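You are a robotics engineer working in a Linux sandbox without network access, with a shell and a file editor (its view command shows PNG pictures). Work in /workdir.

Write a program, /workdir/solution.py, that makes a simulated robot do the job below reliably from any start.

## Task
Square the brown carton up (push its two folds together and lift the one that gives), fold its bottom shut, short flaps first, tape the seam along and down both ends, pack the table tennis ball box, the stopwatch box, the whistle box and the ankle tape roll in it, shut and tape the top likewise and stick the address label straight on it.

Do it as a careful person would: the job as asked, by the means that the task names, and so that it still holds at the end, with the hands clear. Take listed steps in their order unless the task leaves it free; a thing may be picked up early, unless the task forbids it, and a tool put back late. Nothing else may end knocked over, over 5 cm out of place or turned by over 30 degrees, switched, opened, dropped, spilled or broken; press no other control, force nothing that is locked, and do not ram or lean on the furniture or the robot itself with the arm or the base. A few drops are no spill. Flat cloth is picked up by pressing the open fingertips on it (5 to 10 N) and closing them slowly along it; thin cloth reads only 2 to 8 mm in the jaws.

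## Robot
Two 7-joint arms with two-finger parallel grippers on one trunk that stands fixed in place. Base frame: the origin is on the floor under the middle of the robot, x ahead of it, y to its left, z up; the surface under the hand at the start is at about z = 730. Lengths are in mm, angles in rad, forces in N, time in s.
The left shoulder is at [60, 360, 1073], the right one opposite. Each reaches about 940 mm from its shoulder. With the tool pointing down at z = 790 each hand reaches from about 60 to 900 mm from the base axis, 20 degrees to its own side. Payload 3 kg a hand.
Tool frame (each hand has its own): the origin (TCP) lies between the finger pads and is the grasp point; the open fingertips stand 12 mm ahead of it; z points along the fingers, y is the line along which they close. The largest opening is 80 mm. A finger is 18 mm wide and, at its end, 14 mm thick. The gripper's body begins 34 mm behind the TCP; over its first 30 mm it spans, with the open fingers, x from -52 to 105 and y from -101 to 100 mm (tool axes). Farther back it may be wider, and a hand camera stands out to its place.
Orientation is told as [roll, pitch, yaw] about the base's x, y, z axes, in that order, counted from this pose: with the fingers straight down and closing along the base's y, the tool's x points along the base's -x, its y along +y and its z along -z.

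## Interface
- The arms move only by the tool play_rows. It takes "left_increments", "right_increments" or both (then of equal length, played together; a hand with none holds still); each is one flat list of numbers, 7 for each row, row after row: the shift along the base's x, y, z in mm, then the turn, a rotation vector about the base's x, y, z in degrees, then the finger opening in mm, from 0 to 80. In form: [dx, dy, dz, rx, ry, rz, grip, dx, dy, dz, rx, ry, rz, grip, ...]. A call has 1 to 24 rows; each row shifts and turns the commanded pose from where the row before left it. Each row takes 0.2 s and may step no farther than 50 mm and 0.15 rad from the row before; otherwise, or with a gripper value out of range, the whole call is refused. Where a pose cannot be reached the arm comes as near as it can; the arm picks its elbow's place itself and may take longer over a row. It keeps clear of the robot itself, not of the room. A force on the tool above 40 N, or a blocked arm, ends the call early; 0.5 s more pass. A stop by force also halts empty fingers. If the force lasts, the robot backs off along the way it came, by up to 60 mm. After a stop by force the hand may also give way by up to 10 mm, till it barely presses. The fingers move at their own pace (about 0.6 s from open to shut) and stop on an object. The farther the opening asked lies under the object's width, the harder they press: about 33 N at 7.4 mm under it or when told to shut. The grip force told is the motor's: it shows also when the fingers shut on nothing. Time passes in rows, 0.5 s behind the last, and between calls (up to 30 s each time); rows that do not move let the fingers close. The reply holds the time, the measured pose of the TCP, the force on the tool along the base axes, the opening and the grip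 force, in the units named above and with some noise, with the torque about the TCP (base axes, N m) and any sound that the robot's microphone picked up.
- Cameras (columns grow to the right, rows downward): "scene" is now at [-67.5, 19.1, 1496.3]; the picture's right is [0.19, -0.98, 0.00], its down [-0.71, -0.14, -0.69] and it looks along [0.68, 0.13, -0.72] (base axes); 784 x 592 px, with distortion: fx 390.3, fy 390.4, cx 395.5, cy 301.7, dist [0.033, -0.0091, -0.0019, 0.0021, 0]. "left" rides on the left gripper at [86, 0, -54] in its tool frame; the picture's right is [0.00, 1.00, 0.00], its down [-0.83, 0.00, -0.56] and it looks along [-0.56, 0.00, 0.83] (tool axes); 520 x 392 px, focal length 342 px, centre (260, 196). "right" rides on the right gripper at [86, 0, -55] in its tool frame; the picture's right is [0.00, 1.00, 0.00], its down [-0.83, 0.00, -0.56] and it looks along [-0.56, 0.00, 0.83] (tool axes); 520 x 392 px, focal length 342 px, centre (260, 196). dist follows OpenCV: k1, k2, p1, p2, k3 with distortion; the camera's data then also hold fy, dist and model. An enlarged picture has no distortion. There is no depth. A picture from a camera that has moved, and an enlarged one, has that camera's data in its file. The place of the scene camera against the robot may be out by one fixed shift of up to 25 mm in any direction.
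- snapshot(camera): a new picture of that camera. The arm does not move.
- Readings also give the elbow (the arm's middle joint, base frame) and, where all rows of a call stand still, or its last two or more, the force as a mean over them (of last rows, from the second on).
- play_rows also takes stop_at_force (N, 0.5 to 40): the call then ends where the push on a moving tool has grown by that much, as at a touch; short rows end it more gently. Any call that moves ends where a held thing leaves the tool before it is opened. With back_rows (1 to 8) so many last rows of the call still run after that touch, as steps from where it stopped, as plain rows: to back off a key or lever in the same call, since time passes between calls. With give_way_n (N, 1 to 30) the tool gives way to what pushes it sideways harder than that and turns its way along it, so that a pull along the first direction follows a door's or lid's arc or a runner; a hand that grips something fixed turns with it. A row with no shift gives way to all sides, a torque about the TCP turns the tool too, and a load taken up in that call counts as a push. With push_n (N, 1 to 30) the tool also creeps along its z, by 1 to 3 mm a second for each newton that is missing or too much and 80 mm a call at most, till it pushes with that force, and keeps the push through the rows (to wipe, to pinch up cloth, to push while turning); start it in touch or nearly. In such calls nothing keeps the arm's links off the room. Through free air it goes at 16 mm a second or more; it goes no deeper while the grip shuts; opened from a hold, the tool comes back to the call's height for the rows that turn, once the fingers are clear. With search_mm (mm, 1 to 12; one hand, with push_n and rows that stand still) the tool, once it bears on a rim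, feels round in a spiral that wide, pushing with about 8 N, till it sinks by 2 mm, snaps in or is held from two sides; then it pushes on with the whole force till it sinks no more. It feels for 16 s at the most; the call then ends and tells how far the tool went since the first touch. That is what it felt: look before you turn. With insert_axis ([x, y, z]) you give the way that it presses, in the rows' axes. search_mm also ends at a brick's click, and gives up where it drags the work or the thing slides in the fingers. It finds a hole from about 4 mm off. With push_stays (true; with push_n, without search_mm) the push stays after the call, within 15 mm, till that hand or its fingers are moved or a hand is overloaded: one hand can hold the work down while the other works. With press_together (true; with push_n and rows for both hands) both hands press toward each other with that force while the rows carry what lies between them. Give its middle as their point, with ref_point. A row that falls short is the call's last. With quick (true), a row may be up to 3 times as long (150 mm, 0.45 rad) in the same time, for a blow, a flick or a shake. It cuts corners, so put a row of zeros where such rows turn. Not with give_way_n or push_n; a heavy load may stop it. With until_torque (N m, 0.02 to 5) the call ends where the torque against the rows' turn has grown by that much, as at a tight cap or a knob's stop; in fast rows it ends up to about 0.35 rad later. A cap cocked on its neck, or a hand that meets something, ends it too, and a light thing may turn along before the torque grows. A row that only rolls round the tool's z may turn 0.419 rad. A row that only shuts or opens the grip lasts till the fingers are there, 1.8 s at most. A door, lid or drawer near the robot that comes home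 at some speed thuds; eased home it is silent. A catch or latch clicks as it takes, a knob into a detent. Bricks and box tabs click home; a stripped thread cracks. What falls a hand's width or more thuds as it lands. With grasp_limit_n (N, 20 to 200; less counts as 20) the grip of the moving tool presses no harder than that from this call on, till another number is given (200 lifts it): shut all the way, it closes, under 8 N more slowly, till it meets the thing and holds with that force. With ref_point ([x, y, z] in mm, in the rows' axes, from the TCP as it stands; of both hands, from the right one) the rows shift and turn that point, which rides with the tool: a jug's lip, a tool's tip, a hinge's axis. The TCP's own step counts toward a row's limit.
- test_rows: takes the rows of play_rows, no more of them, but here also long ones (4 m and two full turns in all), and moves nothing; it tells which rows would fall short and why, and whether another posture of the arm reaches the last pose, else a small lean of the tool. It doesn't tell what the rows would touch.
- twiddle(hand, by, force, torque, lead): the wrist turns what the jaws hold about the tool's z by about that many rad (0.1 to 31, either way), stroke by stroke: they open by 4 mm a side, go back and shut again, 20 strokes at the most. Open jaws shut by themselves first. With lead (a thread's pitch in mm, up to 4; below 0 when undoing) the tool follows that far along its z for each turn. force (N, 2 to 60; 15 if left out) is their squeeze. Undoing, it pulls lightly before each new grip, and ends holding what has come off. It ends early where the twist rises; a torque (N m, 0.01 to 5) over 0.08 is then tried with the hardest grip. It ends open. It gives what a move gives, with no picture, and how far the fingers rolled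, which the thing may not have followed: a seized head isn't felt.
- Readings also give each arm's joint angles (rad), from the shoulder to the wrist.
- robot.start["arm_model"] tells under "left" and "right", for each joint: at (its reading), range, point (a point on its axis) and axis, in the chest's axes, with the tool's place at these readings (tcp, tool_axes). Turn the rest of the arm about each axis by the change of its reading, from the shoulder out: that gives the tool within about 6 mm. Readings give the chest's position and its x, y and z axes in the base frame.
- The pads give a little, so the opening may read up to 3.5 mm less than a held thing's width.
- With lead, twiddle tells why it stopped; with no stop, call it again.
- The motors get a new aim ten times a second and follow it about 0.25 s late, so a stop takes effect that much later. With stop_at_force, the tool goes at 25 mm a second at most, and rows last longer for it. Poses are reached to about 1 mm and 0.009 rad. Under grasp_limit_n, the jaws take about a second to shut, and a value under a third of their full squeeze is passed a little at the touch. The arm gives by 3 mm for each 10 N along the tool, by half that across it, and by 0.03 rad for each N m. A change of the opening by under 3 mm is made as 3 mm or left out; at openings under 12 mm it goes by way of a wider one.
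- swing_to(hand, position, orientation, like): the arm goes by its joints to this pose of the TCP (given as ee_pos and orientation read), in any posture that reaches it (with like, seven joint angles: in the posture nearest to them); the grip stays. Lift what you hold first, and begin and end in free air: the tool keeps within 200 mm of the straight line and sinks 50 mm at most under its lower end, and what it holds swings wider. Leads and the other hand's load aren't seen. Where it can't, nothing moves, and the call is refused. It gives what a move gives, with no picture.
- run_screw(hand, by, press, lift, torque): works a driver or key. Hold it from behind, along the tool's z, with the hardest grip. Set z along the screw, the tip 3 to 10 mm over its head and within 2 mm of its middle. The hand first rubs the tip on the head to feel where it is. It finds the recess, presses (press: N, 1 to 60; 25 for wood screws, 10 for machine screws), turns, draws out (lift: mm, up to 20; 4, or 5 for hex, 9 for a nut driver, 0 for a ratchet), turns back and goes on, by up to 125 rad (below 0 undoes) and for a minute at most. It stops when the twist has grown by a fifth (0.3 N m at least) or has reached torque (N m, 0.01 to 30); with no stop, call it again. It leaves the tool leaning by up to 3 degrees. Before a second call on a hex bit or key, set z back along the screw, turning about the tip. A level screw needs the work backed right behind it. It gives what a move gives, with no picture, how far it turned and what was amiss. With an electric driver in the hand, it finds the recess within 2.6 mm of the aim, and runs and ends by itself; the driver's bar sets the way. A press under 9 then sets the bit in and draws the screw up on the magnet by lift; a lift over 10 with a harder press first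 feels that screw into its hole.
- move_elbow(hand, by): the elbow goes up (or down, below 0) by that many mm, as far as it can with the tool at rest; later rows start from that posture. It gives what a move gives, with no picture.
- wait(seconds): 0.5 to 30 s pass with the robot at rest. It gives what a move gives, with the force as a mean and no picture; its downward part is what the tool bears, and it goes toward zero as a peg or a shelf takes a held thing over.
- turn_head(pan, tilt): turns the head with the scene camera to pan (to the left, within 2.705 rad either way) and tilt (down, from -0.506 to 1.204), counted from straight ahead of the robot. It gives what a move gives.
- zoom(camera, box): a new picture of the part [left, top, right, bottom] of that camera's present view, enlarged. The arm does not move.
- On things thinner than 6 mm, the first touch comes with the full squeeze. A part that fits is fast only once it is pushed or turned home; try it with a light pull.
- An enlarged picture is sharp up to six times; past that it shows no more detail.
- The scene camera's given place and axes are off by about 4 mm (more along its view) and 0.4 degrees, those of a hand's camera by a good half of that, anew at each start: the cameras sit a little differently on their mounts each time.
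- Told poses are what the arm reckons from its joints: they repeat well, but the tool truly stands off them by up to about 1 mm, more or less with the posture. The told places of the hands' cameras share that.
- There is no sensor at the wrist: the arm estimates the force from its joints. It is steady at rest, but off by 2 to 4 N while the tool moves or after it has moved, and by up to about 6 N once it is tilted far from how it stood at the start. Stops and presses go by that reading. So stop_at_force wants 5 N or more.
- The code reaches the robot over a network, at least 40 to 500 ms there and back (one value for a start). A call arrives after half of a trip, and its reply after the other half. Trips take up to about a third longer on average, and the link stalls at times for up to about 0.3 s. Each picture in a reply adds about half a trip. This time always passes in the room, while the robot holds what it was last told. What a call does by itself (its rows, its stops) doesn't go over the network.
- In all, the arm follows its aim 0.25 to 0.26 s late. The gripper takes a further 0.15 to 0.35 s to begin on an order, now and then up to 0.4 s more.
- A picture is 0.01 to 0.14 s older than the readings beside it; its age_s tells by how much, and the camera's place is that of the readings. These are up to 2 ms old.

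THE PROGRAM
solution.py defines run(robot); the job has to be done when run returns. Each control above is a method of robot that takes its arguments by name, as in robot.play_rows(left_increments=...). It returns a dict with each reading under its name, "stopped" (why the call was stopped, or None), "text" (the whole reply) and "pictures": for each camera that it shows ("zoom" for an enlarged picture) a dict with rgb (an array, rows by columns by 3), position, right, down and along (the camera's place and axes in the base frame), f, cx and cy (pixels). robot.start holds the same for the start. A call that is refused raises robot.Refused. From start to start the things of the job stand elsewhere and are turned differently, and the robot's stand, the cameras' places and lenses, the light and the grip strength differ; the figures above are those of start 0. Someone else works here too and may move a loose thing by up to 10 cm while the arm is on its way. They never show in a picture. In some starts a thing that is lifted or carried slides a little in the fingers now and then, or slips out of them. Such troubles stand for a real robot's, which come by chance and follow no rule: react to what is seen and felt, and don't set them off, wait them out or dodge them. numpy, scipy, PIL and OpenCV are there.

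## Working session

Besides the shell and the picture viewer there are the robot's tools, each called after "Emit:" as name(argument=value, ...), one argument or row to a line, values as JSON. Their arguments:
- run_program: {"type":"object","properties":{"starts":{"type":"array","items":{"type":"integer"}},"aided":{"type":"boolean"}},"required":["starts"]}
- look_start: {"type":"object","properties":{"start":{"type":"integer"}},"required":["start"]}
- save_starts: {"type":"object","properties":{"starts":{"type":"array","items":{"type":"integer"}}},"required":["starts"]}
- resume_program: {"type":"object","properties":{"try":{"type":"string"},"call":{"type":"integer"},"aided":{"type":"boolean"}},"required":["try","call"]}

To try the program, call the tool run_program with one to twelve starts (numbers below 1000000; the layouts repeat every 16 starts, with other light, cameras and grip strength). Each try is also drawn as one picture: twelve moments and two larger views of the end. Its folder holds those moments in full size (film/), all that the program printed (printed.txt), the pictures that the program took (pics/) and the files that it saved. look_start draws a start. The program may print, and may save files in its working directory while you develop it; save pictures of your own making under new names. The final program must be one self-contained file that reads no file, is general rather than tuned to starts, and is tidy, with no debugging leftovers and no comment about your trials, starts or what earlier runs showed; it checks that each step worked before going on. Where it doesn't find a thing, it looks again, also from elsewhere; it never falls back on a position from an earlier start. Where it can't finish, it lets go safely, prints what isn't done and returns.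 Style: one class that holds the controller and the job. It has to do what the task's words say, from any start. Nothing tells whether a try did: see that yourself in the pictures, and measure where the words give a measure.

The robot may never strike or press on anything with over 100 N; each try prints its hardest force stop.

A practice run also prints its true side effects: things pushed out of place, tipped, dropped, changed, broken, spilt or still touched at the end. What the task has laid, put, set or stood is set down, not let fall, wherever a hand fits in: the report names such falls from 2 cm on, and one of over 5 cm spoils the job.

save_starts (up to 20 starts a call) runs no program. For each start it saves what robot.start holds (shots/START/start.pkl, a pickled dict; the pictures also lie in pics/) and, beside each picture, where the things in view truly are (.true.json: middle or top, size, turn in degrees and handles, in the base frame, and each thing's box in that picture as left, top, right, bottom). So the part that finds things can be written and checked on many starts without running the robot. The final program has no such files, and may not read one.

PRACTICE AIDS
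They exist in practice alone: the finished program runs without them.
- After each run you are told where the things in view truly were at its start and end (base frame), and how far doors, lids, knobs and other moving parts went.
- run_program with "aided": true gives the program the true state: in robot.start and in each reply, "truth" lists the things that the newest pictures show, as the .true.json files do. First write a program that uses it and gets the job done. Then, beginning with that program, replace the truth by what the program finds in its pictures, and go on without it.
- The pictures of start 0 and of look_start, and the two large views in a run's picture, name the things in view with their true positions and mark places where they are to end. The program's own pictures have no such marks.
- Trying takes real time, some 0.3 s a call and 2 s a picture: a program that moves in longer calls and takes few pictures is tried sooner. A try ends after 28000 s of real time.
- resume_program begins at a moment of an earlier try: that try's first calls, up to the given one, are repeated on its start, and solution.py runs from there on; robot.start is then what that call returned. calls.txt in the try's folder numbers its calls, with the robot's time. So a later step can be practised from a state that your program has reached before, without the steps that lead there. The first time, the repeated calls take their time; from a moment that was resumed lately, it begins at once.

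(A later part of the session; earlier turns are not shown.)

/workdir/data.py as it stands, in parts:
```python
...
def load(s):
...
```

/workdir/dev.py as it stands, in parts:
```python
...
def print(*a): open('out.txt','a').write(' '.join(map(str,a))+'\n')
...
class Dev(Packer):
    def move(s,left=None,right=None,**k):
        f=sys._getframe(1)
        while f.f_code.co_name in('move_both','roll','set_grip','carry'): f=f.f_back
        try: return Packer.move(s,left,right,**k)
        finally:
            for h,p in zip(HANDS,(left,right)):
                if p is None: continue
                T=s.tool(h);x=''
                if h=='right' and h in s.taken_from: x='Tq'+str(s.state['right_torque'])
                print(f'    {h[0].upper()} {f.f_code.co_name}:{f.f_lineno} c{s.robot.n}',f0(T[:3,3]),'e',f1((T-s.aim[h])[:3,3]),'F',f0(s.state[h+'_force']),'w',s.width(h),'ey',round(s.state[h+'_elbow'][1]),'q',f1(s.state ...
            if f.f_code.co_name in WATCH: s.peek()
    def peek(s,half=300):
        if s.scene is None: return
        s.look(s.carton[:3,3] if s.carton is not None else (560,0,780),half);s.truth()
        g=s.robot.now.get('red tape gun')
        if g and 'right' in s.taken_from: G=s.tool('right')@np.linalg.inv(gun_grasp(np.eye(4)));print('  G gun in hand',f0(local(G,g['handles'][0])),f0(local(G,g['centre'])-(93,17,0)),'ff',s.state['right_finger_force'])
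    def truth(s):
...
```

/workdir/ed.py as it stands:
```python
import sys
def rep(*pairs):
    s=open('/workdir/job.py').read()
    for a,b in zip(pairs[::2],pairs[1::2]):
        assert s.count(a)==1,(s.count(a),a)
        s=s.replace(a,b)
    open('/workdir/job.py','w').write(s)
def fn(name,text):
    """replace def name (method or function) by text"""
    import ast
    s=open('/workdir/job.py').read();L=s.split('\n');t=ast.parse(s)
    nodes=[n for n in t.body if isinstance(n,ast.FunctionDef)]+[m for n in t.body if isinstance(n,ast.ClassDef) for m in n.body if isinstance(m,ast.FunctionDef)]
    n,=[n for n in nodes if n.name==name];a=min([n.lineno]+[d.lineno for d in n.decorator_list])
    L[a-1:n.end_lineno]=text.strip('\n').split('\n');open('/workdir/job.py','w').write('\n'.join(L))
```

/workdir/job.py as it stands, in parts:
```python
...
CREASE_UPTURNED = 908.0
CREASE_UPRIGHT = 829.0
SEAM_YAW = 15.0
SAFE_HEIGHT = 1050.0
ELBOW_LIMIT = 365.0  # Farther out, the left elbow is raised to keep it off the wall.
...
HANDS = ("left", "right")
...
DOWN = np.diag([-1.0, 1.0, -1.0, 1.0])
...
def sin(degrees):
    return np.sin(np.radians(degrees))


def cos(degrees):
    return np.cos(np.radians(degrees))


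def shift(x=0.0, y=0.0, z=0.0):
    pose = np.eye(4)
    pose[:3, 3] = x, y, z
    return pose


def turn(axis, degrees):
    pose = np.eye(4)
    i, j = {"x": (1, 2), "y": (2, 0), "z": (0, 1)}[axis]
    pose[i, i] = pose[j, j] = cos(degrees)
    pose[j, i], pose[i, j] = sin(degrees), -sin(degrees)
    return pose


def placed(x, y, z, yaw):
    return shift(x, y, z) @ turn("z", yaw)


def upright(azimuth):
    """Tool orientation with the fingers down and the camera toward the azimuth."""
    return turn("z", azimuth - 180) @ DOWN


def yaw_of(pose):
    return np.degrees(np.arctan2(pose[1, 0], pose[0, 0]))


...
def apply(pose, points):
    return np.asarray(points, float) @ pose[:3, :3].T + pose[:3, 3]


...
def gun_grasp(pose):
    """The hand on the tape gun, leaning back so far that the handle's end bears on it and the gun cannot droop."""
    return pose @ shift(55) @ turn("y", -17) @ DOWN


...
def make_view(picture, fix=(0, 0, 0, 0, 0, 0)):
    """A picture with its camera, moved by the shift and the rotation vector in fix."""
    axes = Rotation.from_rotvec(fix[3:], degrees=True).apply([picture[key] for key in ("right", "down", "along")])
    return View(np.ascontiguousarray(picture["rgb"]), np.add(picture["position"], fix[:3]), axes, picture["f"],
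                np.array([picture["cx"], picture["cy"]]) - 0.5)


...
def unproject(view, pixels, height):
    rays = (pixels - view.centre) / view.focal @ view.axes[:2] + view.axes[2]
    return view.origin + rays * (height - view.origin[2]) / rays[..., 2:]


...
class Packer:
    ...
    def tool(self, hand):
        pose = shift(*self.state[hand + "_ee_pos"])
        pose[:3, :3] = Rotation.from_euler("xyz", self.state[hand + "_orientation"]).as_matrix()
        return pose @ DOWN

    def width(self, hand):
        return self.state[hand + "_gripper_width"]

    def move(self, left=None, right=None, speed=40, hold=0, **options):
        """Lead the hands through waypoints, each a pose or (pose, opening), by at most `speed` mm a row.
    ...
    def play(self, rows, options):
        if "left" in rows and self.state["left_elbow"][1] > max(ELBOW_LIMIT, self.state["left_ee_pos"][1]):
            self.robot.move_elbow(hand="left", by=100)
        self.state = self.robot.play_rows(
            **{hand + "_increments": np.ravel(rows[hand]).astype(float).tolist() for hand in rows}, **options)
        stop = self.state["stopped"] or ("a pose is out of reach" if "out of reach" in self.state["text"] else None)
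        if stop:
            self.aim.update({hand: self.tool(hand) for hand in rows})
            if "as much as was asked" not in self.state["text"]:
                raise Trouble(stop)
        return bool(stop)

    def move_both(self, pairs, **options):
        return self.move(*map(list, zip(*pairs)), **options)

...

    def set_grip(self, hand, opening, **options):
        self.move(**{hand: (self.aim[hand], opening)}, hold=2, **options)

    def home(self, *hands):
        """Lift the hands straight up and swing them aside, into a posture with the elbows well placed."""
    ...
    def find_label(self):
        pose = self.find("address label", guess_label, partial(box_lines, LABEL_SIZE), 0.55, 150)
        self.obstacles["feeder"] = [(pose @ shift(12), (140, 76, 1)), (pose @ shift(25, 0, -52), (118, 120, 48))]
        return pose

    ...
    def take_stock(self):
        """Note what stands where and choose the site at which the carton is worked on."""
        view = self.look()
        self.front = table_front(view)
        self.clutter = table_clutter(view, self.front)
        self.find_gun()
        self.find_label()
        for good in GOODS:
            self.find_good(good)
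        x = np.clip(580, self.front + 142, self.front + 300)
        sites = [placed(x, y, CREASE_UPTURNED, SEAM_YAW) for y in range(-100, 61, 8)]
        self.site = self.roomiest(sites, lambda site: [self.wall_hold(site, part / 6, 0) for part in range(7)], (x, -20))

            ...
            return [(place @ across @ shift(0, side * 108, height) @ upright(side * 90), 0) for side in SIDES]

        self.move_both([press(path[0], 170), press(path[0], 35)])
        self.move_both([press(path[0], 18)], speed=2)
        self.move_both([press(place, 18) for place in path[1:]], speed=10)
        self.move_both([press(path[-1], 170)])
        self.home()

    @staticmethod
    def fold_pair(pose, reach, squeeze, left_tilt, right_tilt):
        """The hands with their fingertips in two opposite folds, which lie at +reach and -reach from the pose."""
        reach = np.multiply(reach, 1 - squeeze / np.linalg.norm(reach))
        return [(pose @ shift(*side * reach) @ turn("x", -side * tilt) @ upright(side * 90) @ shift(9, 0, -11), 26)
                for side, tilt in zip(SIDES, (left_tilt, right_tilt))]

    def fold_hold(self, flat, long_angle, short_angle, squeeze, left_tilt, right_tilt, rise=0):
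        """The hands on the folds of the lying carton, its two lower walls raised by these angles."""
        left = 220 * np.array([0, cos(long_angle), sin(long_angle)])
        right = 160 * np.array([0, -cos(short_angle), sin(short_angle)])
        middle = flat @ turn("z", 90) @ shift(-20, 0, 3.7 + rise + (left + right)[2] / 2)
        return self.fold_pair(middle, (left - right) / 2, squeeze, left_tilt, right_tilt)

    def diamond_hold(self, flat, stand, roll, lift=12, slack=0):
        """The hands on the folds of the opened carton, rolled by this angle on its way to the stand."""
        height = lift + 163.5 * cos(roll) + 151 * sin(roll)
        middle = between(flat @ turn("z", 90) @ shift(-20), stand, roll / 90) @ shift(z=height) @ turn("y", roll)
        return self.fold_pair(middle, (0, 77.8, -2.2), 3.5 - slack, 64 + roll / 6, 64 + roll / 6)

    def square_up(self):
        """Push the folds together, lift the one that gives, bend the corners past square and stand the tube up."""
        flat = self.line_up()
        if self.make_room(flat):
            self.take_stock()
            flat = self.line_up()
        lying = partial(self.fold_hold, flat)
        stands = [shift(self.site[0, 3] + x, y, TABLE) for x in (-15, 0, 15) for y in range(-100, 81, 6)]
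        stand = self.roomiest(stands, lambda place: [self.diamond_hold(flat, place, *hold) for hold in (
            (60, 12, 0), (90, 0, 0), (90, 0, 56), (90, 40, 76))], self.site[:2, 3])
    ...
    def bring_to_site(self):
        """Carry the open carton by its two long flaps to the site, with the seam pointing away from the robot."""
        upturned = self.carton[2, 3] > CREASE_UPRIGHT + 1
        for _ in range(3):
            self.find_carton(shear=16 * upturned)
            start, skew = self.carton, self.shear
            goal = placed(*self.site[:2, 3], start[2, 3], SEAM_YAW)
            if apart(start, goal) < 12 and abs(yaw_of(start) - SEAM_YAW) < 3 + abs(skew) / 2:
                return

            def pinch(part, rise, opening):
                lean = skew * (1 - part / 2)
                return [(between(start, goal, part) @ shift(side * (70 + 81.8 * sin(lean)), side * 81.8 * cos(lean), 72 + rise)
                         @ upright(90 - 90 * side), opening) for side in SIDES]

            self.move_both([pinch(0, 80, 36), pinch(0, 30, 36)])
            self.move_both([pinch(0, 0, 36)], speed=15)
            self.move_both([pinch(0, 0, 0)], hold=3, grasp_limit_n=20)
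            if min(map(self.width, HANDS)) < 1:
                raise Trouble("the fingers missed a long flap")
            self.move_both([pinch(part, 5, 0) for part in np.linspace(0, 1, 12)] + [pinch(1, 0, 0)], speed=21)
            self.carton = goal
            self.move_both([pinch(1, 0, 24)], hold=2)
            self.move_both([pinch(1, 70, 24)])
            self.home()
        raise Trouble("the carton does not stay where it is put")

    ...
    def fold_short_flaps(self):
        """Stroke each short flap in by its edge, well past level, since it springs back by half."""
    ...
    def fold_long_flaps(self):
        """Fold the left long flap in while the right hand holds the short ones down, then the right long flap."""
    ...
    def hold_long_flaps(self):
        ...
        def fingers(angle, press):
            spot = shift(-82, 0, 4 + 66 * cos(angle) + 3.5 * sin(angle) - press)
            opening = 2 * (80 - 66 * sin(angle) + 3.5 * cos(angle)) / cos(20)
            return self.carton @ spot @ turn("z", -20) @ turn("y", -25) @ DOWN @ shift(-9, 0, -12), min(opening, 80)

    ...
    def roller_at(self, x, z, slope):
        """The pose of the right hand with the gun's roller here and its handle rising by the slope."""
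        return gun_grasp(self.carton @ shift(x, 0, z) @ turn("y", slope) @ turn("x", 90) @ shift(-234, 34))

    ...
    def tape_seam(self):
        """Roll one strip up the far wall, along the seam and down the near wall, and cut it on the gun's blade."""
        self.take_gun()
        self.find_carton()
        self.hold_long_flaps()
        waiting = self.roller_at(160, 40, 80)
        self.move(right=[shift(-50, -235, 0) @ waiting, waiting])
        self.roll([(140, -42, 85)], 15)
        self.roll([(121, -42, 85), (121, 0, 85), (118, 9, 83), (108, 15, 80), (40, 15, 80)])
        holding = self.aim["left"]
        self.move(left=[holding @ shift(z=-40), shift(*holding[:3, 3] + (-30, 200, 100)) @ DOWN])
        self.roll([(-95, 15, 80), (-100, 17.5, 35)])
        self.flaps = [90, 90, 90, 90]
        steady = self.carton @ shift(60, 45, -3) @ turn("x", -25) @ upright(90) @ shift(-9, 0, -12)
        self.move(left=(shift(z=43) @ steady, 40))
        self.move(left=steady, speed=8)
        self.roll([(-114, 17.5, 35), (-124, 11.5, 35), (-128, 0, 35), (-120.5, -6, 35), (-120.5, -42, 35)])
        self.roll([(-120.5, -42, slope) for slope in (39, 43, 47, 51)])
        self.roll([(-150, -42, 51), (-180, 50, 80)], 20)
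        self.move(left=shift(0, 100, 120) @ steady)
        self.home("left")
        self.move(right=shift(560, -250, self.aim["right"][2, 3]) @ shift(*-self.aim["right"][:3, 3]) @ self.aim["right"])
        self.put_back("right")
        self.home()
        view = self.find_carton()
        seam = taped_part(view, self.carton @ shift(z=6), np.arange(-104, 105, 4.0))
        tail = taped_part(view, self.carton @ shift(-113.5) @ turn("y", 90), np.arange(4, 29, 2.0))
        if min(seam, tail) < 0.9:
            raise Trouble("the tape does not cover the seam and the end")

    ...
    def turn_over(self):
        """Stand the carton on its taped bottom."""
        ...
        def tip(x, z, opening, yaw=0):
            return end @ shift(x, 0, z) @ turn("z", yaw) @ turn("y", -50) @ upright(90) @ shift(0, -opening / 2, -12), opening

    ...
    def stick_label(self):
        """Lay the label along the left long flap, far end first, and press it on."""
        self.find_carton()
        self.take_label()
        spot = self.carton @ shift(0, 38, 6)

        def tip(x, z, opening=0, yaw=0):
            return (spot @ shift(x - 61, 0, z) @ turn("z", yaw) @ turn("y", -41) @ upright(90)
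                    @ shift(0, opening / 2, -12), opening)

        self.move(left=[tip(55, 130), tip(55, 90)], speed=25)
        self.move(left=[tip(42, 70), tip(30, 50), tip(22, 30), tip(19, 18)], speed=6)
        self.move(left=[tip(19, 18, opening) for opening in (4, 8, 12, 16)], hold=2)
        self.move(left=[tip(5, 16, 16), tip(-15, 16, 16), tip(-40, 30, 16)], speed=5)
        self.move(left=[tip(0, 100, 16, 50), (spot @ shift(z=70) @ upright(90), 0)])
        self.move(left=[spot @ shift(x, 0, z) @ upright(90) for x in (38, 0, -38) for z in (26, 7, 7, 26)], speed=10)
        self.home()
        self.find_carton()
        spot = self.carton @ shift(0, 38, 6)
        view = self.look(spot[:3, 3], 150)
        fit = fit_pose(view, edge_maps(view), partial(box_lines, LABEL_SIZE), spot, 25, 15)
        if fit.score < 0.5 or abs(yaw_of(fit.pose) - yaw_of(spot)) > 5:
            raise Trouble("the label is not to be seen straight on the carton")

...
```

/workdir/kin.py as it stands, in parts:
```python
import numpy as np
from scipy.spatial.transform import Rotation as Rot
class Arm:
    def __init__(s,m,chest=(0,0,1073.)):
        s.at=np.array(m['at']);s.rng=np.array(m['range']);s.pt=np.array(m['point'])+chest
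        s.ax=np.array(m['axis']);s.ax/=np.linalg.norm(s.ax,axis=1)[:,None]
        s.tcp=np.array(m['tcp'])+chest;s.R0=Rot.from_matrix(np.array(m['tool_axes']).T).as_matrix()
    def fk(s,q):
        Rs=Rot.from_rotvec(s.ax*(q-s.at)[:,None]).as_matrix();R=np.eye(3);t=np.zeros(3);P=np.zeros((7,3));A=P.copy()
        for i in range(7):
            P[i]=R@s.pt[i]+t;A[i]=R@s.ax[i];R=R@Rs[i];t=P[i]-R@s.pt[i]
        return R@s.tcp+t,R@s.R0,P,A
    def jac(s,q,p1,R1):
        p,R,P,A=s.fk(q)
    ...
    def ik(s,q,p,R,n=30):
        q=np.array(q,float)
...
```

```bash
cd /workdir && grep -E 'c129 |c133 ' runs/049*/out.txt | cut -c1-170; grep -E ' c122 ' runs/044_start20/out.txt| cut -c1-170; cat > t8.py <<'E'
from job import *
import json
def pic(f):
    j=json.load(open(f+'.json'));j['rgb']=cv2.imread(f+'.png')[...,::-1];return make_view(j)
v=pic('runs/044_start20/pics/168_zoom');k=784/620
px=lambda x,y:np.array([(x-620)*k,(y-467)*k])
b=unproject(v,px(724,699),730);print('foot',b)
for p in (px(705,517),px(970,507)):
    for z in (880,910,940,970): print(z,unproject(v,p,z).round())
import pickle
st=pickle.load(open('shots/4/start.pkl','rb'));print(np.round(st['arm_model']['right']['range'],2).tolist())
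E
python3 t8.py
```

```text
  ! c129 heard: rip
    R tape_seam:919 c129 (331,-118,1056) e (1.0,-1.9,0.1) F (1,-2,-4) w 22.0 ey -549 q (-2.1,0.8,2.4,3.0,1.4,0.8,-0.2) Tq[0.47, -0.33, 0.47]
  ! c133 right hand out of reach, approached as far as the arm can: row 4 (row 4: joint 3, 4 at its end (1 is at the shoulder); short by 7.0 mm and 0.0 rad)
    R tape_seam:924 c133 (313,-123,1055) e (0.0,0.0,0.0) F (-5,-3,4) w 22.0 ey -446 q (-2.6,0.7,2.9,3.0,1.5,1.1,-0.2) Tq[0.45, -0.57, 0.28]
    R tape_seam:892 c122 (306,-124,999) e (-0.3,-1.0,-0.6) F (-2,-2,-7) w 22.4 ey -349 q (-0.1,-0.1,0.2,2.9,1.4,1.7,-0.5) Tq[0.19, 0.27, 0.57]
foot [752.33449885 302.55567591 730.        ]
880 [1116.  375.  880.]
910 [1058.  356.  910.]
940 [1000.  338.  940.]
970 [942. 320. 970.]
880 [1157. -151.  880.]
910 [1097. -144.  910.]
940 [1037. -136.  940.]
970 [ 977. -129.  970.]
[[-2.86, 2.86], [-1.73, 1.73], [-2.86, 2.86], [0.1, 3.04], [-2.86, 2.86], [-0.58, 3.12], [-3.65, 2.08]]
```

```bash
cd /workdir && cat > fake.py <<'E'
"""kinematic dry run of job.py: joint margins per function"""
import job,sys,pickle,collections
from job import *
from kin import Arm
np.set_printoptions(suppress=True,precision=2,linewidth=200)
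st=pickle.load(open('shots/4/start.pkl','rb'));TT=pickle.load(open('TT.pkl','rb'))
class Fake:
    Refused=KeyError
    def __init__(s):
        s.A={h:Arm(st['arm_model'][h]) for h in HANDS};s.q={h:np.array(st[h+'_joint angles']) for h in HANDS};s.g={h:80 for h in HANDS}
        s.P={h:list(s.A[h].fk(s.q[h])[:2]) for h in HANDS};s.log=collections.defaultdict(list);s.w={h:0 for h in HANDS};s.start=s.rd();s.tag=''
    def rd(s):
        o=dict(text='heard: rip snap',stopped=None)
        for h in HANDS:
            p,R=s.P[h];o[h+'_ee_pos']=p;o[h+'_orientation']=Rotation.from_matrix(R@DOWN[:3,:3]).as_euler('xyz');o[h+'_gripper_width']=max(s.g[h],s.w[h])
            o[h+'_elbow']=s.A[h].fk(s.q[h])[2][3];o[h+'_force']=o[h+'_torque']=np.zeros(3);o[h+'_finger_force']=30
        return o
    def play_rows(s,**k):
        f=sys._getframe(1)
        while f.f_code.co_name in('move_both','roll','set_grip','carry','move','play'): f=f.f_back
        for h in HANDS:
            for r in np.reshape(k.get(h+'_increments',[]),(-1,7)):
                s.P[h]=[s.P[h][0]+r[:3],Rotation.from_rotvec(r[3:6],degrees=True).as_matrix()@s.P[h][1]];s.g[h]=r[6]
                s.q[h],ok=s.A[h].ik(s.q[h],*s.P[h]);s.log[s.tag,f.f_code.co_name,h[0]].append([*s.q[h],s.A[h].fk(s.q[h])[2][3][1],not ok,f.f_lineno])
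        return s.rd()
    def swing_to(s,hand,position,orientation,like):
        s.P[hand]=[np.array(position),Rotation.from_euler('xyz',orientation).as_matrix()@DOWN[:3,:3]];s.q[hand]=s.A[hand].ik(like,*s.P[hand])[0];return s.rd()
    def move_elbow(s,hand,by):
        A=s.A[hand];z0=A.fk(s.q[hand])[2][3][2]
        for i in range(60):
            q=s.q[hand];n=np.linalg.svd(A.jac(q,*s.P[hand])[0])[2][-1];z=A.fk(q)[2][3][2]
            c=[A.ik(q+d*n,*s.P[hand])[0] for d in(.05,-.05)];b=max(c,key=lambda q:np.sign(by)*A.fk(q)[2][3][2]);zb=A.fk(b)[2][3][2]
            if (zb-z)*np.sign(by)<.8 or abs(zb-z0)>abs(by): break
            s.q[hand]=b
        return s.rd()
    def report(s,all=False):
        for k,v in s.log.items():
            v=np.array(v);lo,hi=v.min(0),v.max(0);w=[]
            for name,val,lim,i in(('q3',np.abs(v[:,2]),2.2,2),('q4',v[:,3],2.86,3),('-q4',-v[:,3],-.7,3),('q5',np.abs(v[:,4]),2.6,4),('-q6',-v[:,5],.3,5),('q7',v[:,6],1.65,6),('-q7',-v[:,6],3.3,6),('ey',v[:,7],430,7),('FAIL',v[:,8],.5,8)):
                if val.max()>lim: w.append(f'{name}={val.max():.2f}@{int(v[val.argmax(),9])}')
            if w or all: print('  ',*k,*w)
class Dry(Packer):
    def find_carton(s,*a,**k): pass
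    def wrist_view(s,h): pass
    def take_gun(s):
        g=gun_grasp(s.gun);s.move(right=[shift(z=150)@g,g,shift(z=200)@g]);s.taken_from['right']=g
    def find_label(s): return s.label
def dry(n,x,y,yaw):
    job.SEAM_YAW=yaw;job.taped_part=lambda *a:1
    r=Fake();d=Dry(r);T=TT[n];g=T['red tape gun'];d.gun=placed(*g['handles'][0],g['yaw']);l=T['address label'];d.label=placed(*l['centre'],l['yaw']+90);d.site=placed(x,y,908,yaw)
    d.home();return r,d
E
cat > t9.py <<'E'
from fake import *
for n,x,y in((20,549,-58),(16,575,-25),(28,650,-50)):
  for yaw in (15,25):
    r,d=dry(n,x,y,yaw);print(n,yaw)
    for z in(908,829):
        r.tag=z;d.carton=placed(x,y,z,yaw);d.flaps=[0]*4
        d.fold_short_flaps();d.fold_long_flaps();d.tape_seam()
        if z==908:d.turn_over()
    try:d.stick_label()
    except TypeError:pass
    r.report()
E
python3 t9.py
```

```text
20 15
   908 fold_short_flaps r q7=1.79@818
   908 take_gun r q4=2.98@46 -q6=0.43@46
   908 tape_seam r q4=3.04@924 FAIL=1.00@924
   908 put_back r q4=2.98@517 -q6=0.45@518
   908 home r q4=2.97@502
   829 fold_short_flaps r q7=1.75@818
   829 fold_long_flaps l q3=2.44@855
   829 home r q4=2.97@502
   829 take_gun r q4=2.98@46 -q6=0.43@46
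   829 hold_long_flaps l q7=1.77@898
   829 tape_seam r q4=3.02@924
   829 tape_seam l q7=1.75@918
   829 put_back r q4=2.98@517 -q6=0.45@518
20 25
   908 take_gun r q4=2.98@46 -q6=0.43@46
   908 hold_long_flaps l q7=1.74@898
   908 tape_seam r q4=2.93@924
   908 tape_seam l q7=1.71@918
   908 put_back r q4=2.98@517 -q6=0.45@518
   908 home r q4=2.97@502
   829 home r q4=2.97@502
   829 take_gun r q4=2.98@46 -q6=0.43@46
   829 hold_long_flaps l q7=1.89@898
   829 tape_seam r q4=2.89@924
   829 tape_seam l q7=1.87@918
   829 put_back r q4=2.98@517 -q6=0.45@518
16 15
   908 fold_short_flaps r q7=1.84@818
   908 fold_long_flaps r q7=1.67@850
   908 tape_seam r q4=2.96@924
   829 fold_short_flaps r q7=1.80@818
   829 fold_long_flaps l q3=2.44@855
   829 home l q3=2.21@502
   829 hold_long_flaps l q7=1.72@898
   829 tape_seam r q4=2.92@924
   829 tape_seam l q7=1.69@918
   829 take_label l q5=2.61@1054
16 25
   908 fold_short_flaps r q7=1.69@818
   908 hold_long_flaps l q7=1.67@898
   829 fold_short_flaps r q7=1.65@818
   829 hold_long_flaps l q7=1.84@898
   829 tape_seam l q7=1.82@918
   829 take_label l q5=2.61@1054
28 15
   908 fold_short_flaps r q7=1.76@818
   908 fold_long_flaps r q7=1.65@850
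   908 tape_seam r q3=2.57@919 -q4=-0.10@916 q5=2.69@919 -q7=3.65@916 FAIL=1.00@914
   908 put_back r q3=2.34@515 -q4=-0.10@515 q5=2.70@515 -q7=3.65@515 FAIL=1.00@515
   908 home r -q4=-0.10@502 -q7=3.65@502 FAIL=1.00@502
   829 fold_short_flaps r q7=1.73@818
   829 home l -q4=-0.47@502 -q6=0.58@502 q7=2.08@502 FAIL=1.00@502
   829 tape_seam r -q4=-0.51@915
   829 take_label l q5=2.70@1054
   829 stick_label l q3=2.86@1074 -q4=-0.36@1075 -q6=0.58@1070 q7=2.08@1070 FAIL=1.00@1070
28 25
   908 fold_short_flaps r -q4=-0.65@818
   908 tape_seam r q3=2.58@925 -q4=-0.10@916 q5=2.75@929 -q7=3.65@919 FAIL=1.00@914
   908 put_back r q3=2.60@515 -q4=-0.10@515 q5=2.79@515 -q7=3.65@515 FAIL=1.00@515
   908 home r -q4=-0.10@502 -q7=3.65@502 FAIL=1.00@502
   829 home l -q4=-0.58@502 -q6=0.58@502 q7=2.08@502 FAIL=1.00@502
   829 tape_seam r -q4=-0.21@916 FAIL=1.00@914
   829 take_label l q5=2.70@1054
   829 stick_label l q3=2.86@1074 -q4=-0.34@1075 -q6=0.58@1070 q7=2.08@1070 FAIL=1.00@1070
```

```bash
cd /workdir && grep -E ' R .* c(106|108|110|114|115|125|129) ' runs/049*/out.txt | sed -E 's/ e \(.*w [0-9.]+//' | cut -c5-100;  grep -E ' R fold' runs/044_start20/out.txt | sed -E 's/ e \(.*w [0-9.]+//' | cut -c5-100 | head -4
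python3 - <<'E'
from ed import *
rep('''SEAM_YAW = 15.0
''','',
'''        x = np.clip(580, self.front + 142, self.front + 300)
        sites = [placed(x, y, CREASE_UPTURNED, SEAM_YAW) for y in range(-100, 61, 8)]
''','''        x = np.clip(585, self.front + 104, self.front + 300)
        sites = [placed(x, y, CREASE_UPTURNED, np.interp(x, (555, 612), (27, 15))) for y in range(-100, 61, 8)]
''','goal = placed(*self.site[:2, 3], start[2, 3], SEAM_YAW)','goal = placed(*self.site[:2, 3], start[2, 3], yaw_of(self.site))',
'abs(yaw_of(start) - SEAM_YAW)','abs(yaw_of(start) - yaw_of(goal))',
'''            opening = 2 * (80 - 66 * sin(angle) + 3.5 * cos(angle)) / cos(20)
            return self.carton @ spot @ turn("z", -20) @''','''            opening = 2 * (80 - 66 * sin(angle) + 3.5 * cos(angle)) / cos(27)
            return self.carton @ spot @ turn("z", -27) @''',
'self.roller_at(160, 40, 80)','self.roller_at(145, 40, 80)','(140, -42, 85)','(135, -42, 85)')
E
cat > t9.py <<'E'
from fake import *
for n,x,y,yaw in((20,549,-58,26),(16,580,-25,20),(28,615,-50,15),(28,615,0,17)):
    r,d=dry(n,x,y,yaw);print(n,yaw)
    for z in(908,829):
        r.tag=z;d.carton=placed(x,y,z,yaw);d.flaps=[0]*4
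        d.fold_short_flaps();d.fold_long_flaps();d.tape_seam()
        if z==908:d.turn_over()
    try:d.stick_label()
    except TypeError:pass
    r.report()
E
python3 t9.py; sed -n '853,856p;1053p;1069p' job.py
```

```text
R take_gun:877 c106 (432,-358,824) ey -173 q (-1.6,-0.5,1.9,2.7,1.8,0.4,-1.4) 
R take_gun:880 c108 (433,-357,769) ey -126 q (-1.7,-0.8,2.1,2.7,2.1,0.6,-1.5) 
R take_gun:884 c110 (433,-357,968) ey -158 q (-0.9,-0.8,1.1,2.9,1.1,0.8,-0.8) Tq[-0.14, 0.45, -0
R tape_seam:914 c114 (708,-20,1129) ey -225 q (-2.3,-0.7,2.3,1.4,1.7,1.7,1.0) Tq[0.61, -0.19, 0.
R tape_seam:915 c115 (704,-21,1046) ey -216 q (-2.4,-0.8,2.3,1.5,1.7,1.7,0.9) Tq[0.28, -0.08, 0.
R tape_seam:916 c125 (591,-50,1108) ey -261 q (-2.1,-0.3,2.2,2.0,1.5,1.6,0.8) Tq[0.51, -0.77, 0.
R tape_seam:919 c129 (331,-118,1056) ey -549 q (-2.1,0.8,2.4,3.0,1.4,0.8,-0.2) Tq[0.47, -0.33, 0
R fold_short_flaps:786 c74 (449,-88,1012) ey -315 q (-0.1,-0.2,0.6,2.4,0.5,0.9,1.5) 
R fold_short_flaps:787 c76 (514,-71,886) ey -321 q (-0.0,0.3,0.5,2.3,0.2,0.5,1.6) 
R fold_short_flaps:790 c77 (545,-62,1052) ey -322 q (-0.0,0.1,0.5,2.1,0.3,1.0,1.6) 
R fold_short_flaps:792 c78 (545,-152,1071) ey -331 q (-0.1,-0.1,0.4,2.2,0.3,1.1,1.5) 
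20 26
   908 take_gun r q4=2.98@46 -q6=0.43@46
   908 tape_seam r q4=2.91@923
   908 put_back r q4=2.98@516 -q6=0.45@517
   908 home r q4=2.97@501
   829 home r q4=2.97@501
   829 take_gun r q4=2.98@46 -q6=0.43@46
   829 hold_long_flaps l q7=1.81@897
   829 tape_seam r q4=2.87@923
   829 tape_seam l q7=1.78@917
   829 put_back r q4=2.98@516 -q6=0.45@517
16 20
   908 fold_short_flaps r q7=1.76@817
   908 tape_seam r q4=2.89@923
   829 fold_short_flaps r q7=1.72@817
   829 hold_long_flaps l q7=1.67@897
   829 take_label l q5=2.61@1053
28 15
   908 fold_short_flaps r q7=1.78@817
   829 fold_short_flaps r q7=1.74@817
   829 home l -q4=-0.64@501 -q6=0.58@501 q7=2.08@501 FAIL=1.00@501
   829 take_label l q5=2.70@1053
   829 stick_label l q3=2.86@1073 -q4=-0.35@1074 -q6=0.58@1069 q7=2.08@1069 FAIL=1.00@1069
28 17
   908 fold_short_flaps r q7=1.83@817
   908 fold_long_flaps r q7=1.71@849
   829 fold_short_flaps r q7=1.79@817
   829 fold_long_flaps r q7=1.68@849
   829 home l -q6=0.58@501 q7=2.08@501 FAIL=1.00@501
   829 take_label l q5=2.70@1053
   829 stick_label l q3=2.86@1073 -q4=-0.40@1073 -q6=0.58@1069 q7=2.08@1069 FAIL=1.00@1069
            self.move(right=[holder(10, -25, 130), (holder(40, -130, 160), 0)], speed=20)
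            self.move(left=stroke(left_edge, 55, 90), speed=10)
            self.flaps[2] = 44
            self.move(left=release(left_edge), speed=20)
        self.move(left=[tip(14, 6, 24), tip(14, 1, 24)], speed=5)
        self.move(left=[tip(55, 130), tip(55, 90)], speed=25)
```

```bash
cd /workdir && cat > t10.py <<'E'
from fake import *
FR={16:406,17:456,18:406,19:406,20:256,21:406,22:406,23:306,24:406,25:406,26:456,27:356,28:508,29:406,30:456,31:256}
for n in range(16,32):
    x=np.clip(585,FR[n]+104,FR[n]+300);yaw=np.interp(x,(555,612),(27,15))
    r,d=dry(n,x,-30,yaw);d.carton=placed(x,-30,829,yaw)
    try:d.stick_label()
    except TypeError:pass
    print(n,d.label[:2,3],round(yaw_of(d.label)),end='');r.report();print()
    if n in map(int,sys.argv[1:]):
        for k,v in r.log.items(): print(k,np.array(v)[::7].round(1))
E
python3 t10.py 28 | grep -v '^$' | sed 's/  */ /g' | head -60
```

```text
16 [732. 255.] 2 take_label l q5=2.61@1053
17 [797. 295.] 0 take_label l q5=2.70@1053
18 [735. 213.] 22
19 [736. 272.] -18 take_label l q5=2.86@1051 ey=549.68@1051 FAIL=1.00@1051
20 [589. 260.] 20
21 [747. 245.] 0 take_label l q5=2.63@1053
22 [759. 338.] -20 take_label l q5=2.86@1051 ey=581.01@1051 FAIL=1.00@1051
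 stick_label l ey=465.79@1069
23 [671. 261.] 0 take_label l q5=2.73@1054
24 [748. 200.] -2
25 [716. 197.] 1
26 [797. 303.] 22
27 [699. 309.] -17 take_label l q5=2.86@1051 ey=599.11@1051 FAIL=1.00@1051
 stick_label l q5=2.76@1069 ey=439.19@1069
28 [842. 264.] -6 take_label l q5=2.70@1053
 stick_label l q3=2.86@1073 -q4=-0.51@1073 -q6=0.58@1069 q7=2.08@1069 FAIL=1.00@1069
 home l -q4=-0.66@501 -q6=0.58@501 q7=2.08@501 FAIL=1.00@501
('', 'take_label', 'l') [[ -0.1 -0.4 0.2 2.5 -0. 1. 0.1 337.8 0. 1051. ]
 [ 0. 0.6 0.3 1.7 -1.1 1.2 0.6 323.6 0. 1051. ]
 [ -0.1 0.6 0.2 1.9 -1.8 0.5 0.5 354. 0. 1051. ]
 [ -0.2 0.9 0.3 1.6 -2.7 0.2 0.9 392.8 0. 1053. ]
 [ -0.2 0.9 0.3 1.5 -2.7 0.1 0.9 387.8 0. 1054. ]
 [ -0.1 0.9 0.2 1.5 -2.6 0.1 0.8 380.7 0. 1056. ]
 [ -0.1 0.8 0.1 1.5 -2.5 -0. 0.8 367. 0. 1056. ]
 [ 0.1 0.8 -0.1 1.4 -2.3 -0.1 0.7 345.6 0. 1056. ]
 [ 0.2 0.6 -0.3 1.5 -2.3 -0.3 0.8 322.7 0. 1057. ]]
('', 'stick_label', 'l') [[ 0.4 0.6 -0.4 1.5 -2.3 -0.2 0.9 300.2 0. 1069. ]
 [ 1.3 0.9 -1.2 1.7 -2.2 -0.5 1.5 128.2 0. 1069. ]
 [ 1.5 1.2 -1.4 1.5 -2.3 -0.6 2.1 63.6 1. 1069. ]
 [ 1.6 1.3 -1.4 1.5 -2.3 -0.6 2.1 52. 1. 1070. ]
 [ 1.6 1.3 -1.4 1.6 -2.2 -0.6 2.1 45.1 1. 1070. ]
 [ 1.6 1.3 -1.4 1.6 -2.2 -0.6 2.1 45.6 1. 1071. ]
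 [ 1.7 1.3 -1.4 1.6 -2.2 -0.6 2.1 41.1 1. 1072. ]
 [ 1.8 1.3 -1.4 1.7 -2.2 -0.6 2.1 39.4 1. 1072. ]
 [ 0.9 1.7 -2.9 0.6 -1.5 -0.6 2.1 111.2 1. 1073. ]
 [ 1.2 1.4 -1.7 0.8 -2. -0.6 2.1 104.8 1. 1073. ]
 [ 0.9 1.4 -1.5 0.7 -1.7 -0.6 1.9 159.9 1. 1074. ]
 [ 0.9 1.4 -1.5 0.6 -1.8 -0.6 2.1 174. 1. 1074. ]
 [ 0.9 1.3 -1.1 0.6 -2.1 -0.6 2.1 163.6 1. 1074. ]
 [ 0.9 1.2 -0.8 0.9 -2.5 -0.6 2.1 141.8 1. 1074. ]]
('', 'home', 'l') [[ 1. 1.1 -0.9 0.8 -2.5 -0.6 2.1 144.7 1. 501. ]]
29 [745. 231.] -14 take_label l q5=2.86@1051 ey=463.00@1051 FAIL=1.00@1051
30 [771. 297.] 24
31 [608. 295.] 15
```

```bash
cd /workdir && python3 - <<'E'
from ed import *
fn('take_label','''
    @staticmethod
    def label_pinch(tip, pitch, opening, finger):
        """The left hand with the tip of its upper (1) or lower (-1) finger here, swung aside to spare the wrist."""
        return (tip @ turn("y", pitch - 90) @ upright(90) @ turn("y", 25) @ shift(0, -finger * opening / 2, -12),
                opening)

    def take_label(self):
        """Pinch the label's free end, which stands out from the feeder, and peel it off."""
        end = self.find_label() @ shift(-57)

        def tips(*spots):
            return [self.label_pinch(end @ shift(x, 0, z), 40, opening, 1) for x, z, opening in spots]

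        self.move(left=[self.label_pinch(placed(*apply(end, (-40, 0, 110)), 30), 50, 24, 1)]
                  + tips((-15, 40, 24), (-5, 6, 24)))
        self.move(left=tips((14, 6, 24), (14, 3, 24)), speed=5)
        self.move(left=tips((14, 3, 20), (14, 3, 16), (14, 3, 12), (15, 5, 8), (16, 9, 4), (17, 12, 0)), hold=2,
                  grasp_limit_n=20)
        self.move(left=tips((18, 18, 0), (21, 35, 0), (28, 55, 0), (40, 80, 0), (45, 120, 0)), speed=6)
        self.move(left=self.label_pinch(placed(*apply(end, (20, -20, 170)), 20), 45, 0, 1))
''')
rep('''        def tip(x, z, opening=0, yaw=0):
            return (spot @ shift(x - 61, 0, z) @ turn("z", yaw) @ turn("y", -41) @ upright(90)
                    @ shift(0, opening / 2, -12), opening)
''','''        def tip(x, z, opening=0):
            return self.label_pinch(spot @ shift(x - 61, 0, z), 52, opening, -1)
''','tip(19, 18)], speed=6)','tip(19, 21)], speed=6)','tip(19, 18, opening)','tip(19, 21, opening)','tip(5, 16, 16), tip(-15, 16, 16)','tip(5, 19, 16), tip(-15, 19, 16)','tip(0, 100, 16, 50)','tip(-40, 100, 16)')
E
python3 t10.py 22 | grep -v '^$' | sed 's/  */ /g' | head -60
```

```text
16 [732. 255.] 2
17 [797. 295.] 0
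18 [735. 213.] 22
19 [736. 272.] -18
20 [589. 260.] 20
21 [747. 245.] 0
22 [759. 338.] -20 take_label l q5=2.71@1057
('', 'take_label', 'l') [[ -0.1 -0.4 0.2 2.5 -0. 1. -0. 339.6 0. 1057. ]
 [ -0.1 0.3 0.3 2.2 -1.1 0.9 0.2 356.8 0. 1057. ]
 [ -0.2 0.5 0.2 2.1 -2.4 0.5 0.7 386.9 0. 1057. ]
 [ -0.2 0.6 0.2 2. -2.7 0.5 0.8 397.8 0. 1059. ]
 [ -0.2 0.6 0.2 2. -2.6 0.4 0.7 394.5 0. 1060. ]
 [ -0.2 0.6 0.2 2. -2.6 0.4 0.7 390.8 0. 1062. ]
 [ -0.2 0.5 0.2 1.9 -2.5 0.3 0.6 385.2 0. 1062. ]
 [ -0.2 0.5 0.1 1.9 -2.4 0.3 0.5 380.2 0. 1062. ]
 [ 0.1 0.3 0.1 2. -1.3 0.8 0.1 334.9 0. 1063. ]]
('', 'stick_label', 'l') [[ 0.1 0.3 0.1 2. -1.2 0.9 0.1 329.2 0. 1074. ]
 [ 0.3 0.3 0.3 2. -1.1 1.1 0.1 287.3 0. 1074. ]
 [ 0.5 0.5 0.4 1.8 -0.9 1.4 0.2 230.9 0. 1074. ]
 [ 0.5 0.6 0.4 1.8 -1. 1.3 0.3 217. 0. 1075. ]
 [ 0.5 0.6 0.4 1.8 -1. 1.3 0.4 207.3 0. 1075. ]
 [ 0.5 0.6 0.4 1.8 -1. 1.3 0.4 206.7 0. 1076. ]
 [ 0.6 0.6 0.4 1.8 -1. 1.3 0.4 203. 0. 1077. ]
 [ 0.6 0.6 0.4 1.9 -1. 1.3 0.4 201.7 0. 1077. ]
 [ 0.2 0.4 0.5 2. -0.6 0.9 -0.1 274.6 0. 1078. ]
 [ 0.1 0.6 0.5 1.8 -0.4 0.8 -0.4 299.5 0. 1079. ]
 [ 0.1 0.6 0.5 1.9 -0.4 0.8 -0.4 298.3 0. 1079. ]
 [ 0.1 0.6 0.5 1.9 -0.4 0.7 -0.3 294. 0. 1079. ]
 [ 0.1 0.6 0.5 2. -0.5 0.7 -0.3 287.6 0. 1079. ]]
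('', 'home', 'l') [[ 0.1 0.5 0.6 2. -0.4 0.8 -0.3 296.8 0. 501. ]]
23 [671. 261.] 0
24 [748. 200.] -2
25 [716. 197.] 1
26 [797. 303.] 22
27 [699. 309.] -17
28 [842. 264.] -6
29 [745. 231.] -14
30 [771. 297.] 24
31 [608. 295.] 15
```

```bash
cd /workdir && ls && wc -l job.py dev.py && cat mk.sh s.sh l.sh && cat ed.py
```

```text
TT.pkl
base.py
cal.py
cal2.py
cal3.py
calobs.pkl
cmds.pkl
data.py
dev.py
ed.py
fake.py
fix.pkl
fixtrue.pkl
geo.py
job.py
k2.py
kin.py
ktest.py
l.sh
lay.py
mk.sh
mont.py
o.sh
pics
runs
s.sh
see.py
see_old.py
shots
solution.py
start0
t1.py
t10.py
t2.py
t3.py
t4.py
t5.py
t6.py
t7.py
t8.py
t9.py
top.py
v
 1122 job.py
  129 dev.py
 1251 total
#!/bin/bash
# usage: mk.sh "python config lines"   (no args => clean build)
if [ $# -eq 0 ]; then cp job.py solution.py; else cat job.py dev.py > solution.py; echo "$1" >> solution.py; fi
python3 -c "import ast;ast.parse(open('solution.py').read())"
#!/bin/bash
# summary of a run number: s.sh 043 [grep-regex]
for d in runs/$1_*; do echo "## $d"; grep -E "${2:-^(==|  !|  ~|  X|Could|Not|The c|Trace|  P carton|  T |  PLAN|END)}" $d/out.txt | cut -c1-${3:-150}; done
#!/bin/bash
# l.sh [from-regex] [to-regex] [dir]: compact log
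d=${3:-$(ls -d runs/* | tail -1)}; sed -n "/${1:-==}/,/${2:-END}/p" $d/out.txt | grep -v ' home:' | sed -E 's/ ey -?[0-9]+ q \([^)]*\)//; s/^ +//; s/ [a-z_<>]+:([0-9]+) / :\1 /' | cut -c1-150
import sys
def rep(*pairs):
    s=open('/workdir/job.py').read()
    for a,b in zip(pairs[::2],pairs[1::2]):
        assert s.count(a)==1,(s.count(a),a)
        s=s.replace(a,b)
    open('/workdir/job.py','w').write(s)
def fn(name,text):
    """replace def name (method or function) by text"""
    import ast
    s=open('/workdir/job.py').read();L=s.split('\n');t=ast.parse(s)
    nodes=[n for n in t.body if isinstance(n,ast.FunctionDef)]+[m for n in t.body if isinstance(n,ast.ClassDef) for m in n.body if isinstance(m,ast.FunctionDef)]
    n,=[n for n in nodes if n.name==name];a=min([n.lineno]+[d.lineno for d in n.decorator_list])
    L[a-1:n.end_lineno]=text.strip('\n').split('\n');open('/workdir/job.py','w').write('\n'.join(L))
```

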